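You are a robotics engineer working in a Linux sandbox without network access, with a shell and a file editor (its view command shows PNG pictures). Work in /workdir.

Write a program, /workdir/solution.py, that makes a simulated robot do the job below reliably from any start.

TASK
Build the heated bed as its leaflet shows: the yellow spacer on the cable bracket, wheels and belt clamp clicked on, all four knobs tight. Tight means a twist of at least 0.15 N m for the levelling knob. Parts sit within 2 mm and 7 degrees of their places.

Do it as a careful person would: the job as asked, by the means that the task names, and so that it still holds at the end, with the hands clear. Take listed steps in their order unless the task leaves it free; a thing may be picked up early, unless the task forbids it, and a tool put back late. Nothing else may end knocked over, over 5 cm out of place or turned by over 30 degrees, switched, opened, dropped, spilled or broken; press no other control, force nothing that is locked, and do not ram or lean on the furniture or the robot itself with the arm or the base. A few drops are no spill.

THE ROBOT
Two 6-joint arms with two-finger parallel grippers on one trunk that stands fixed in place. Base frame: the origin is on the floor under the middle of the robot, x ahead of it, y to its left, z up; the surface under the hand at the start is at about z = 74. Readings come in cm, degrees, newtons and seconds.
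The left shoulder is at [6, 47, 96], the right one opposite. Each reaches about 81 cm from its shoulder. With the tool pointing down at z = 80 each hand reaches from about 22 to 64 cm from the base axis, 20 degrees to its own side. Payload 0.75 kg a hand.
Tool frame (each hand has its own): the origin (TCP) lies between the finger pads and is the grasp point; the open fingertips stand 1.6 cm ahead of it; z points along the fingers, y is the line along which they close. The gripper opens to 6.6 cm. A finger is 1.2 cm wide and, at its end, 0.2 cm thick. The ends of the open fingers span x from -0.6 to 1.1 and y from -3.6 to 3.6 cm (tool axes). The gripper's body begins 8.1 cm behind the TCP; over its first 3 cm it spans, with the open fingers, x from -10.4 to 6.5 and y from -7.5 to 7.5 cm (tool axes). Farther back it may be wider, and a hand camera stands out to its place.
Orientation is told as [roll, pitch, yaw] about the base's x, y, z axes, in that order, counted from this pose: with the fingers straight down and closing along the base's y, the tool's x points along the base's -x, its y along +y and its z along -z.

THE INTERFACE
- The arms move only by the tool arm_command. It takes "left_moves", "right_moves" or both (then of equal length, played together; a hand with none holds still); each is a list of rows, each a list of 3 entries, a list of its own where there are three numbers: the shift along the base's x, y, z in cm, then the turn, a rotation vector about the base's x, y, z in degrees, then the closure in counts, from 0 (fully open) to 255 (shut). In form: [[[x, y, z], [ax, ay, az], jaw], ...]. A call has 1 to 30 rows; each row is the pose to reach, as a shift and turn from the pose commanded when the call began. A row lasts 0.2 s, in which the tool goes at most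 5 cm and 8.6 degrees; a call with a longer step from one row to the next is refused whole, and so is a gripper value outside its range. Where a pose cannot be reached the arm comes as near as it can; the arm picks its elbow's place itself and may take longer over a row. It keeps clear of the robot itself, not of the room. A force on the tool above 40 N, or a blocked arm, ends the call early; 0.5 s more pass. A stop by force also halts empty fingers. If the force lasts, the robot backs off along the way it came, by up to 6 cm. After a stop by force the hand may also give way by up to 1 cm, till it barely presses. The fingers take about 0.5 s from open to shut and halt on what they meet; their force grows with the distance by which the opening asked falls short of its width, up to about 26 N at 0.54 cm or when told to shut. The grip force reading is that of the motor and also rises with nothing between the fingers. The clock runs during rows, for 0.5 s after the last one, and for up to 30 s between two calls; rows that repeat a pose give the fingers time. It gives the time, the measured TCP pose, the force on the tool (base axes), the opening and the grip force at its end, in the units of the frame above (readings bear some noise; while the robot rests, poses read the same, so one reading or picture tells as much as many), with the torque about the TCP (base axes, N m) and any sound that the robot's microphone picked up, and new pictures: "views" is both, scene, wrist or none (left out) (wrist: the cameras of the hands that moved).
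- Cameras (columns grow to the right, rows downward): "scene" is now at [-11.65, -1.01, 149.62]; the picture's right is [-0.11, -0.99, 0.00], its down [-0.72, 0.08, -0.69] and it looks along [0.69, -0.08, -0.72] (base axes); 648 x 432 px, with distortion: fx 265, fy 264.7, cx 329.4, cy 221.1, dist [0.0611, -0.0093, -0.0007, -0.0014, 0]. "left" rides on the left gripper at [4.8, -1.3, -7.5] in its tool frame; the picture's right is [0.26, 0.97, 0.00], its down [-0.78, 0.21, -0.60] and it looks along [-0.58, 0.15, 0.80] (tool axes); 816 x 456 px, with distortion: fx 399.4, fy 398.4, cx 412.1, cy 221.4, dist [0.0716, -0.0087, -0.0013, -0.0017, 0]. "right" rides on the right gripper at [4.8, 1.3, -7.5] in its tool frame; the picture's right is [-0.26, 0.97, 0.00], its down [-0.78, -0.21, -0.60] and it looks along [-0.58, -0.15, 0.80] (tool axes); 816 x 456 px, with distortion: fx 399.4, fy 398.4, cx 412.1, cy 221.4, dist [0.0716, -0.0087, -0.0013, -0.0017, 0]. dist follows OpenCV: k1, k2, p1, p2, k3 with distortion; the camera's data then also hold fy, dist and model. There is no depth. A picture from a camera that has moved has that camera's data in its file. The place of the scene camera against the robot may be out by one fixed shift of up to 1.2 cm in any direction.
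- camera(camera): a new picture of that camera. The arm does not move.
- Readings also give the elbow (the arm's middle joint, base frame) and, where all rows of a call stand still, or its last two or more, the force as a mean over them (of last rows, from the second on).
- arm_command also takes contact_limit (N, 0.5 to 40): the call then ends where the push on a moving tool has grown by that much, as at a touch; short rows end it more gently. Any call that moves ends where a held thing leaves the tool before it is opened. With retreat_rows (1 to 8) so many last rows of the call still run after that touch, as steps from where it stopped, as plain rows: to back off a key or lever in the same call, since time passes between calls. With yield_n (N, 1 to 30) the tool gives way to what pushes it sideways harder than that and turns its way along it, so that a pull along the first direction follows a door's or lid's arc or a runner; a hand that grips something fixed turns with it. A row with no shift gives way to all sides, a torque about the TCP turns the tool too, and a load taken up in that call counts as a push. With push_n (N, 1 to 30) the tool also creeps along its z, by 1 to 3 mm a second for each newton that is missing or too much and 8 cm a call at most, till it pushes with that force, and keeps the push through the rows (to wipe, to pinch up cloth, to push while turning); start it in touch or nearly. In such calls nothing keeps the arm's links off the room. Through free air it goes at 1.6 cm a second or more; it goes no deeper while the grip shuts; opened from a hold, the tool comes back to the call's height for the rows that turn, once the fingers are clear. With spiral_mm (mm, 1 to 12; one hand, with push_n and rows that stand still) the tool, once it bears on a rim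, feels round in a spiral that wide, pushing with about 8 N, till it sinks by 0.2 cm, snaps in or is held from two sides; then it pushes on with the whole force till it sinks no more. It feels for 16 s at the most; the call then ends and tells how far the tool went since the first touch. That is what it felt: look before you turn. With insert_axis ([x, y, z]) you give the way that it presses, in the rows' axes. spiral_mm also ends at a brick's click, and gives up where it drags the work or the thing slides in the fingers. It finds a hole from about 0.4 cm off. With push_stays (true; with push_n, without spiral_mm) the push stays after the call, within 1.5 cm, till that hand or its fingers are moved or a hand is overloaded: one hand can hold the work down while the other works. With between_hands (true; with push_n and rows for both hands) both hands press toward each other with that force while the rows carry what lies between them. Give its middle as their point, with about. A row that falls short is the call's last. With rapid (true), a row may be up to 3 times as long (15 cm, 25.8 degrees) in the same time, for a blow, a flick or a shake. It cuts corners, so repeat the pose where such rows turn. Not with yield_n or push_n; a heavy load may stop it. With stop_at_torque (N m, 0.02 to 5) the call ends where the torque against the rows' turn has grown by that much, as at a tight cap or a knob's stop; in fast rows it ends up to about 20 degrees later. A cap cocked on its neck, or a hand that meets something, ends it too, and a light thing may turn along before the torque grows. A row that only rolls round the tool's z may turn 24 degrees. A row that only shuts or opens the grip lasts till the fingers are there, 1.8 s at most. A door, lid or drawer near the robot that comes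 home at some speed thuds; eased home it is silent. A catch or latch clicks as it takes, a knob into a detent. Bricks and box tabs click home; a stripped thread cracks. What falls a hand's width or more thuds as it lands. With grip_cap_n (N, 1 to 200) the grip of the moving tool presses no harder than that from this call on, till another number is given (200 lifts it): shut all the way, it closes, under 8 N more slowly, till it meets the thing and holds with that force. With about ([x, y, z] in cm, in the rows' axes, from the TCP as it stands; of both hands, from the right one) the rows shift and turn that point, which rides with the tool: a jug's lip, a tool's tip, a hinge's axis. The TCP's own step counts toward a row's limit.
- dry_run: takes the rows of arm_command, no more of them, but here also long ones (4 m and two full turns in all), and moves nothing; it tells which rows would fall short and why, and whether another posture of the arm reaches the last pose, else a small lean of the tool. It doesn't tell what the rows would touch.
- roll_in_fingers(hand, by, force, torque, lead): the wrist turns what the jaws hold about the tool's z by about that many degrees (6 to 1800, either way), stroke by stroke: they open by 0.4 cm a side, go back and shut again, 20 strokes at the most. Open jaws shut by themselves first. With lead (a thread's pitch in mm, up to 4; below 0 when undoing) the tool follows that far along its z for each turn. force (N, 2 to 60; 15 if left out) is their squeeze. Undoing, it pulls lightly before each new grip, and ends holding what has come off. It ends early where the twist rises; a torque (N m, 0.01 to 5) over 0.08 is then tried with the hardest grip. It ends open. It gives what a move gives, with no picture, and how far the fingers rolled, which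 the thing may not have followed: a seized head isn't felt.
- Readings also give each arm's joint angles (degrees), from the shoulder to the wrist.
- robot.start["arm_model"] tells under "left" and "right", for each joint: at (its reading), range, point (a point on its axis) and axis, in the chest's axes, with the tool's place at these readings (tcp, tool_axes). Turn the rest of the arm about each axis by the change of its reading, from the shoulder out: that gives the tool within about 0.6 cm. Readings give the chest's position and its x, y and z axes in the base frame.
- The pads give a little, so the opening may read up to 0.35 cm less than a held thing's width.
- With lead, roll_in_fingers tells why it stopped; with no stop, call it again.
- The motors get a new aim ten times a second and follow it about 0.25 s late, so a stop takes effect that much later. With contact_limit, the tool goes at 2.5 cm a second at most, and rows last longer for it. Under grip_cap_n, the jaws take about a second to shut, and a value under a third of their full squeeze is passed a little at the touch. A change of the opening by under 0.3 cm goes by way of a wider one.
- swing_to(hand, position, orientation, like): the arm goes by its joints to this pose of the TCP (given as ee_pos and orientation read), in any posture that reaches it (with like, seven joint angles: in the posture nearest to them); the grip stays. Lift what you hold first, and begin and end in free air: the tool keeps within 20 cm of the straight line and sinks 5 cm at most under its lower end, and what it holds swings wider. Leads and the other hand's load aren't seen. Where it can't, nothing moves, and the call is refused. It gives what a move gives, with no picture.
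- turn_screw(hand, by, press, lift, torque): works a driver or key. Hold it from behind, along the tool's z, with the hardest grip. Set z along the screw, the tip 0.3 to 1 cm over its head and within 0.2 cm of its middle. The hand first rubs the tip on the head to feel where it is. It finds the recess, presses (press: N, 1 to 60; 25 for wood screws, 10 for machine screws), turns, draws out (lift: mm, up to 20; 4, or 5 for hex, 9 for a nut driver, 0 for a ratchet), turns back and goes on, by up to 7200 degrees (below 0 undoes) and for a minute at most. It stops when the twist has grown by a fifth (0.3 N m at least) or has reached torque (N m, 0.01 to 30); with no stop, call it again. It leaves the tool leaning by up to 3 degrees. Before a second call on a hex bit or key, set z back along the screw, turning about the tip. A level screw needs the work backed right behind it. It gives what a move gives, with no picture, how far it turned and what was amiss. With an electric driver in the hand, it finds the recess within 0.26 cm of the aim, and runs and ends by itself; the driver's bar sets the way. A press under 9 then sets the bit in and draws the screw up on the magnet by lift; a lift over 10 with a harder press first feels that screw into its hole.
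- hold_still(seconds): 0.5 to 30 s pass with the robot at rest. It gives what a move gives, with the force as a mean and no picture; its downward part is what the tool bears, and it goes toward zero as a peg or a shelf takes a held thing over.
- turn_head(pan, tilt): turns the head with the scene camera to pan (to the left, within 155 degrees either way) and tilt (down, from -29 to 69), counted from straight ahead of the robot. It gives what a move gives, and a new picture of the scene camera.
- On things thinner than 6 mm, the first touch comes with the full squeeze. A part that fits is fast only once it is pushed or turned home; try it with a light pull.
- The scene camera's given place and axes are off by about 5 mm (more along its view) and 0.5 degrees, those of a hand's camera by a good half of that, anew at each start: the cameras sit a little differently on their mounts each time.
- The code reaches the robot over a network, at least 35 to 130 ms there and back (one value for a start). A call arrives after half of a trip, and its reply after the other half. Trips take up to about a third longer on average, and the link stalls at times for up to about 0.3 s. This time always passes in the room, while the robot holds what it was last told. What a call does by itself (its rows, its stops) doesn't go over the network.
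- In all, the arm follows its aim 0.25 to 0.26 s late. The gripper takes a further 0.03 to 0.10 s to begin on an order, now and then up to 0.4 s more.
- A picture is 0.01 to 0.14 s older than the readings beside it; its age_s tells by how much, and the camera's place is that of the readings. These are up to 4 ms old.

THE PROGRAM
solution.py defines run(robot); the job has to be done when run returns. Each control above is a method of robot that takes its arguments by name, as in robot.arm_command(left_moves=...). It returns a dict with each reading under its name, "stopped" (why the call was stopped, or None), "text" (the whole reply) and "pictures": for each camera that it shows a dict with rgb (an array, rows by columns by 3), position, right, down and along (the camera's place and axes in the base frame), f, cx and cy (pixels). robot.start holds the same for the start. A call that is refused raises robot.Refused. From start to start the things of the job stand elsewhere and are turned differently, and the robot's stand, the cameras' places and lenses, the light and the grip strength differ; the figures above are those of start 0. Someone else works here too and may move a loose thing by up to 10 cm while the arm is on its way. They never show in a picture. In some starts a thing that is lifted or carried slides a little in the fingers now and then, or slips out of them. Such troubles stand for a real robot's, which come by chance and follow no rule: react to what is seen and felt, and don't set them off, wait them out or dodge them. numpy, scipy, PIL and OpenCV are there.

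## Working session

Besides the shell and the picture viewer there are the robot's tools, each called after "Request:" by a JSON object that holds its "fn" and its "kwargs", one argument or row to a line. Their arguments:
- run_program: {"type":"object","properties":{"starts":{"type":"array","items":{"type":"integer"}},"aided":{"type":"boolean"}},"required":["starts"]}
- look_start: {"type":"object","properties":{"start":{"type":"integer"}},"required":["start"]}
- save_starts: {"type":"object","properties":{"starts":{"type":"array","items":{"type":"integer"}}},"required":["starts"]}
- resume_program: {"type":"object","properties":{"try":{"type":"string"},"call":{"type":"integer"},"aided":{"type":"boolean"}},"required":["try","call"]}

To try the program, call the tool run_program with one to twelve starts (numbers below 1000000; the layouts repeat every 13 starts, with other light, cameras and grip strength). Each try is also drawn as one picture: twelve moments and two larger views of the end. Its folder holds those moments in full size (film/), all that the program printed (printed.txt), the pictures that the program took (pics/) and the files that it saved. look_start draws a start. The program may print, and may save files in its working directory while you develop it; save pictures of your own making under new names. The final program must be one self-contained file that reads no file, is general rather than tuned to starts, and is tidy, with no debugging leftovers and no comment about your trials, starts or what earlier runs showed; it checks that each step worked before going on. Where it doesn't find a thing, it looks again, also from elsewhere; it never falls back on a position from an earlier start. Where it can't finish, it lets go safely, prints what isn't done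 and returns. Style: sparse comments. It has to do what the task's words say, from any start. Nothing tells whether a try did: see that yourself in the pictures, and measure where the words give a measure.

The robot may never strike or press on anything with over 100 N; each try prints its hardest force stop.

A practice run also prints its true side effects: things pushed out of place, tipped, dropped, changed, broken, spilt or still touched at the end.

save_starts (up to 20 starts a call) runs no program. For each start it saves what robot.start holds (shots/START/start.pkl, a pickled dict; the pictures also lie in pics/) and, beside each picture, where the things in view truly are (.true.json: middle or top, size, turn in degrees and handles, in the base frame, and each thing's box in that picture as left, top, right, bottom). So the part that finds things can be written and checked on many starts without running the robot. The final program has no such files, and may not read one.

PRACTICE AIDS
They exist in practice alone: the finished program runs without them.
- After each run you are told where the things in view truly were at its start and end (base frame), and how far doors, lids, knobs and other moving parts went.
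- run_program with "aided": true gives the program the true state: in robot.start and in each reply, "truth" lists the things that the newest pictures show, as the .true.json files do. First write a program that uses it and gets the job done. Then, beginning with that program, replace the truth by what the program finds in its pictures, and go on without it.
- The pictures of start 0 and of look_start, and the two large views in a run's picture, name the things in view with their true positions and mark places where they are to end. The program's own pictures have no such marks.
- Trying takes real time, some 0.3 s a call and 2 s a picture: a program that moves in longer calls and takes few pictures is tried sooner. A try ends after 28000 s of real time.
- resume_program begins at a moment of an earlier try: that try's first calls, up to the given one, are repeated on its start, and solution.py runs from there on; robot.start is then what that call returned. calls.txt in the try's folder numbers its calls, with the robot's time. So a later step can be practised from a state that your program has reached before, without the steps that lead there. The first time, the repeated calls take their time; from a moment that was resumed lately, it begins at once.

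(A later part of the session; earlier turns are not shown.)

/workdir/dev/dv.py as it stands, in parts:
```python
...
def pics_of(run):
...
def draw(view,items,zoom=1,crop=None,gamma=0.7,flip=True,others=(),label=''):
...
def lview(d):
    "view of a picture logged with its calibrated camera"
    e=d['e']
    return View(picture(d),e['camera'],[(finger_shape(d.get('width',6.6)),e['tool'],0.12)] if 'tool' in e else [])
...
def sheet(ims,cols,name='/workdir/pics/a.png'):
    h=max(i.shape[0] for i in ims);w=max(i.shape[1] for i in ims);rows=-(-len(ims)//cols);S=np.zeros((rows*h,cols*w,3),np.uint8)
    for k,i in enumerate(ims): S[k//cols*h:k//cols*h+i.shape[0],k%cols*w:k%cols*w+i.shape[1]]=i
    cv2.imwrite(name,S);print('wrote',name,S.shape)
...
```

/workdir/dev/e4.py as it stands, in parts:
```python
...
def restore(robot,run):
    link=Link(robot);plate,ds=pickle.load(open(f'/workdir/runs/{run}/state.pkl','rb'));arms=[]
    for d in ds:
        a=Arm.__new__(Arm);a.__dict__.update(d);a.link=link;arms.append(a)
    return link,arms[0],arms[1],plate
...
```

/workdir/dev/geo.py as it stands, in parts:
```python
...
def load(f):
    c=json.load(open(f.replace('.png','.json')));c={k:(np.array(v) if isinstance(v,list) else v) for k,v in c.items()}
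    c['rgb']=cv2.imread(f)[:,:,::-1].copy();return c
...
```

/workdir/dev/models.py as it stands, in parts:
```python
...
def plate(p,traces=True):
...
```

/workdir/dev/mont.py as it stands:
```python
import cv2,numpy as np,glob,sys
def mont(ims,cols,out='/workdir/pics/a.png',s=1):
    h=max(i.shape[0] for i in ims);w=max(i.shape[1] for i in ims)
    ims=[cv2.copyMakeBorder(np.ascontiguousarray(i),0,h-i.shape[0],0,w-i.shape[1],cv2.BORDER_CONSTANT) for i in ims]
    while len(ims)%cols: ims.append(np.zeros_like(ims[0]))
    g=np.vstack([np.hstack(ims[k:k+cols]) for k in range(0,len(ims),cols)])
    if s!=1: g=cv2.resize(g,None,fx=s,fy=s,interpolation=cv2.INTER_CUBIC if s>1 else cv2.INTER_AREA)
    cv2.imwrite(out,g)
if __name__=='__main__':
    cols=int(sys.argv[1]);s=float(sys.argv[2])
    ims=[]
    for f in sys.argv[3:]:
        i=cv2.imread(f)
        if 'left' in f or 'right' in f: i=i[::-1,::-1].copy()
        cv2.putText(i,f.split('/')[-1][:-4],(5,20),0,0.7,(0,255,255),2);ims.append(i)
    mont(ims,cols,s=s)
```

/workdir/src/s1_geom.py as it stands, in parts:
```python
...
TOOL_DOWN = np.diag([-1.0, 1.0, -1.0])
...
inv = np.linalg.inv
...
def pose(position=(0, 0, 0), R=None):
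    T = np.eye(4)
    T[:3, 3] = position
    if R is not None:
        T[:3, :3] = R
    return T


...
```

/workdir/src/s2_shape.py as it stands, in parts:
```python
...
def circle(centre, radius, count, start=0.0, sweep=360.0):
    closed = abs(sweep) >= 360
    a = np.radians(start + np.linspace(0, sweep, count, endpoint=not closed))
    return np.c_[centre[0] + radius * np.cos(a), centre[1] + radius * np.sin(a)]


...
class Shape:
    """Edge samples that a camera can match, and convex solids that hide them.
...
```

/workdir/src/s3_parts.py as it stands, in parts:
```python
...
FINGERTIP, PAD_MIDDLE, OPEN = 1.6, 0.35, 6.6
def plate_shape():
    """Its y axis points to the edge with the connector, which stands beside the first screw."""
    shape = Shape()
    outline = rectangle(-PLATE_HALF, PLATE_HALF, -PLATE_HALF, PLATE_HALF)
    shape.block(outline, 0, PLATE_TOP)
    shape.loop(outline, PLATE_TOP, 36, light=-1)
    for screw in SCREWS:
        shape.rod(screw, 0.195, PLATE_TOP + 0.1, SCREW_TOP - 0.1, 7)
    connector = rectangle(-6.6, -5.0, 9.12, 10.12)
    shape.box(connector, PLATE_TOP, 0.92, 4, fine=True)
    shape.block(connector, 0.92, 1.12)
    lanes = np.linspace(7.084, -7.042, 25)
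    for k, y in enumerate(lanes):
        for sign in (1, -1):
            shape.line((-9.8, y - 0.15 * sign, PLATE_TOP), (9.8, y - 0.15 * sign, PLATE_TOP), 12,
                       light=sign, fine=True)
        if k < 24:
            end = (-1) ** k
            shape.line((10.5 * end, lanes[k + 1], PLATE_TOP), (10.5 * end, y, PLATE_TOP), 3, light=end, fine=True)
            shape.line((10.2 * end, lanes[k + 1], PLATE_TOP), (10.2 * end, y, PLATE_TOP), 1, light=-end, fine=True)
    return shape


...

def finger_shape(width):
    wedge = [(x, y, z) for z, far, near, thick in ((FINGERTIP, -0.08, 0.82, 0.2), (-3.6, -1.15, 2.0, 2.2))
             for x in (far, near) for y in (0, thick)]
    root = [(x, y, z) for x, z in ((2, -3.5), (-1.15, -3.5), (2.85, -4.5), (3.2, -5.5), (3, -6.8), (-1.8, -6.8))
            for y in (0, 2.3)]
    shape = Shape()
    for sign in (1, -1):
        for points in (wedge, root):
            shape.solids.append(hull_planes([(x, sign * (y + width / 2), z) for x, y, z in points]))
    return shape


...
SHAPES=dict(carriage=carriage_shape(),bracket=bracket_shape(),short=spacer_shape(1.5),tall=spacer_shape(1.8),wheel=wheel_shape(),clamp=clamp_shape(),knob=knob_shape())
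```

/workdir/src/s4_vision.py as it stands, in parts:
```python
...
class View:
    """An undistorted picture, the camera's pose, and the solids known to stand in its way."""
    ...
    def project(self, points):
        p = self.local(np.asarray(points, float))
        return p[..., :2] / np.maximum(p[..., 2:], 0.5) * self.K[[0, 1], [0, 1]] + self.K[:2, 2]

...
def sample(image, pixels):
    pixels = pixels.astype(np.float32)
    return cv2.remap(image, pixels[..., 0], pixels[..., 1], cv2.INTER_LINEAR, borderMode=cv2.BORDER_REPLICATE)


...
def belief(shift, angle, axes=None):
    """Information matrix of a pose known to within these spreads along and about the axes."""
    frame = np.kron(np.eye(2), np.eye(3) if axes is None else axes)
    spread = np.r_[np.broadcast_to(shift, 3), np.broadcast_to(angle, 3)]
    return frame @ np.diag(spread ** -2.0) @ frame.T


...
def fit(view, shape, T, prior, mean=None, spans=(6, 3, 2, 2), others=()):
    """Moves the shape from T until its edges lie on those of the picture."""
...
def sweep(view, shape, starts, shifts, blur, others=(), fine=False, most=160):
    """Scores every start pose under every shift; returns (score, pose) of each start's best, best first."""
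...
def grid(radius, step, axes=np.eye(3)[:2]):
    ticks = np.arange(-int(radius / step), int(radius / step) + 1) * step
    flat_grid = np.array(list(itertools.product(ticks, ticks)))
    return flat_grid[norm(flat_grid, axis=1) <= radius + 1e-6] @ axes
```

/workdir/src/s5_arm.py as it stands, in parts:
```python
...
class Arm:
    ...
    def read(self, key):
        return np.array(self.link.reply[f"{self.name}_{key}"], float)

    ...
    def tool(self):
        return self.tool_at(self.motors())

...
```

View /workdir/pics/a.png

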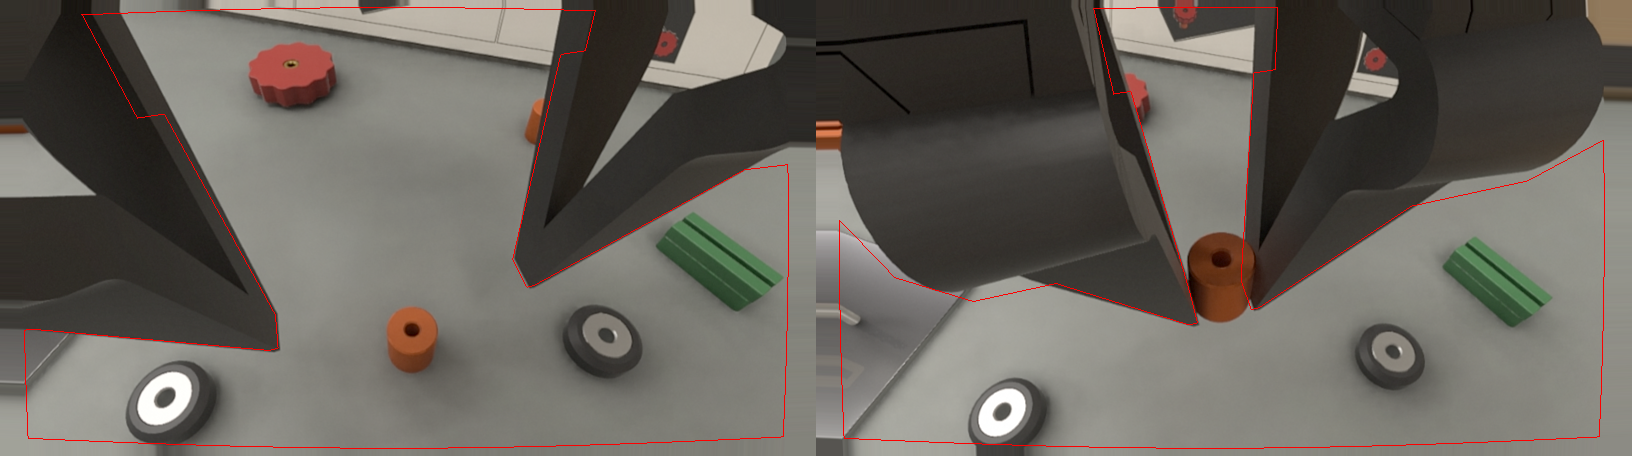

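```bash
cd /workdir && python3 - <<'E'
s=open('src/s3_parts.py').read()
a=s.index('def finger_shape');b=s.index('    shape = Shape()',a)
s=s[:a]+'''def finger_shape(width):
    wedge = ([(x, y, FINGERTIP) for x in (-0.08, 0.82) for y in (0, 0.2)]
             + [(x, y, -3.6) for x in (-2.05, 2.0) for y in (0.5, 2.2)])
    root = [(x, y, z) for x, z in ((2, -3.5), (-2.05, -3.5), (2.85, -4.5), (3.2, -5.5), (3, -6.8), (-3.3, -6.8))
            for y in (0.5 if x < 0 else 0.75, 2.3)]
'''+s[b:]
open('src/s3_parts.py','w').write(s)
E
cd dev; python3 - <<'E'
from dv import *
P=pics_of('010');ims=[];S=SHAPES['tall']
for d in P[1:]:
    v=lview(d);tool=d['e']['tool'];v.screens=[(s,T,-.03) for s,T,m in v.screens]
    T=tool@pose((.3,0,1.7),TOOL_DOWN);ax=tool[:3,:3]
    T=sweep(v,S,[T],grid(.5,.04,ax.T[:2]),1.5)[0][1]
    f=fit(v,S,T,belief([.3,.3,.3],[5,5,3],ax),spans=(4,3,2,2));H=inv(tool)@f.T
    print(d['i'],H[:3,3],np.degrees(H[:2,2]),round(f.match,2),f.count,np.sqrt(np.diag(inv(f.information+belief(1,10)))))
    ims.append(draw(v,[(S,f.T)],2.5,130))
sheet(ims,4)
E
```

```text
6 [ 0.172 -0.065  1.704] [ 1.093 -0.164] 0.73 66 [ 0.014  0.008  0.027  0.301  0.373 10.   ]
8 [ 0.185 -0.068  1.708] [0.442 0.14 ] 0.69 66 [0.013 0.01  0.027 0.34  0.382 9.999]
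12 [ 0.174 -0.077  1.752] [-0.927  0.453] 0.67 66 [0.012 0.01  0.026 0.343 0.445 9.996]
17 [ 0.244 -0.099  1.701] [-5.926  2.247] 0.73 64 [0.012 0.011 0.026 0.683 1.251 9.91 ]
23 [ 0.253 -0.095  1.689] [-6.128  2.135] 0.73 64 [0.012 0.011 0.026 0.602 1.156 9.926]
29 [ 0.247 -0.097  1.696] [-6.079  2.111] 0.74 64 [0.013 0.011 0.026 0.506 1.063 9.942]
54 [ 0.249 -0.097  1.696] [-6.302  1.978] 0.72 64 [0.013 0.011 0.026 0.632 1.156 9.924]
wrote /workdir/pics/a.png (650, 1300, 3)
```

View /workdir/pics/a.png

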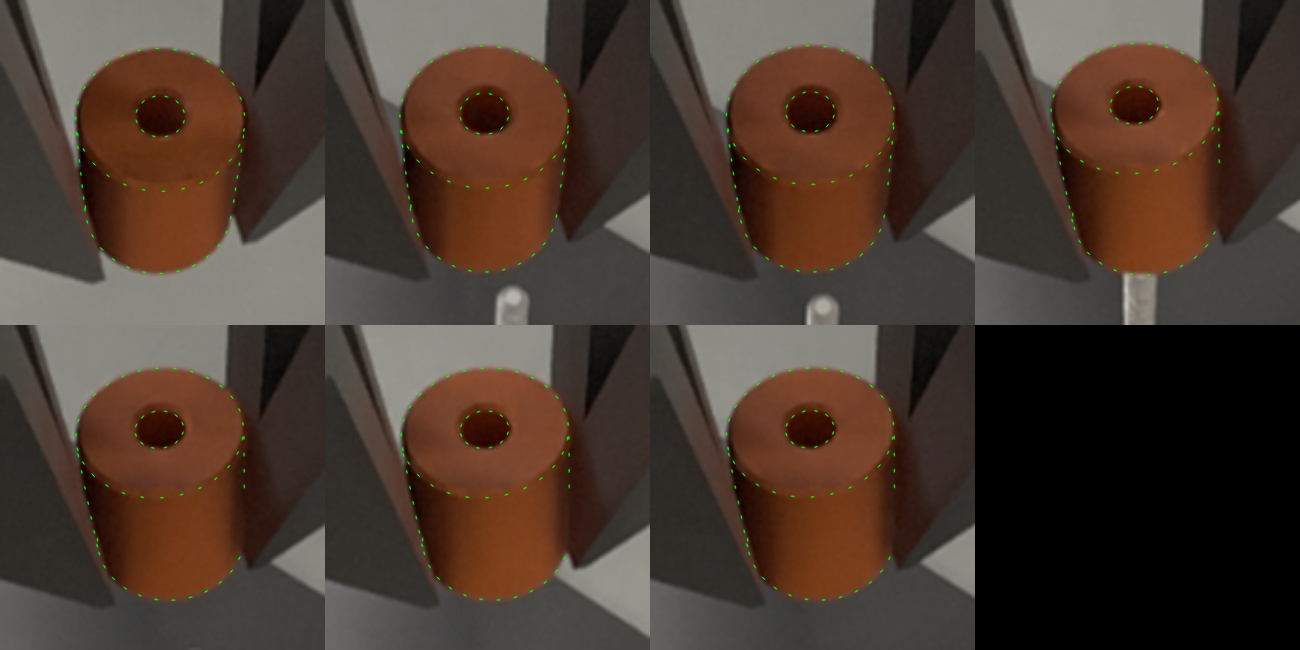

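```bash
cd /workdir
cd dev; python3 - <<'E'
from dv import *
ims=[]
for S in (0,3,6,7,9,10,11,12,2):
    st=pickle.load(open(f'/workdir/shots/{S}/start.pkl','rb'));v=View(st['pictures']['scene'])
    s=5;X,Y=np.meshgrid(88-np.arange(76*s)/s,56-np.arange(112*s)/s,indexing='ij');px=v.project(np.dstack([X,Y,0*X+74]))
    im=(255*sample(v.rgb,px)[:,:,::-1]**.8).astype(np.uint8).copy()
    for x in range(20,90,10):
        for y in range(-50,60,10): cv2.circle(im,((56-y)*s,(88-x)*s),1 if (x,y)!=(40,0) else 3,(0,0,255),-1)
    cv2.putText(im,str(S),(3,14),0,.5,(0,255,255),1);ims.append(im)
sheet(ims,3)
E
```

```text
wrote /workdir/pics/a.png (1140, 1680, 3)
```

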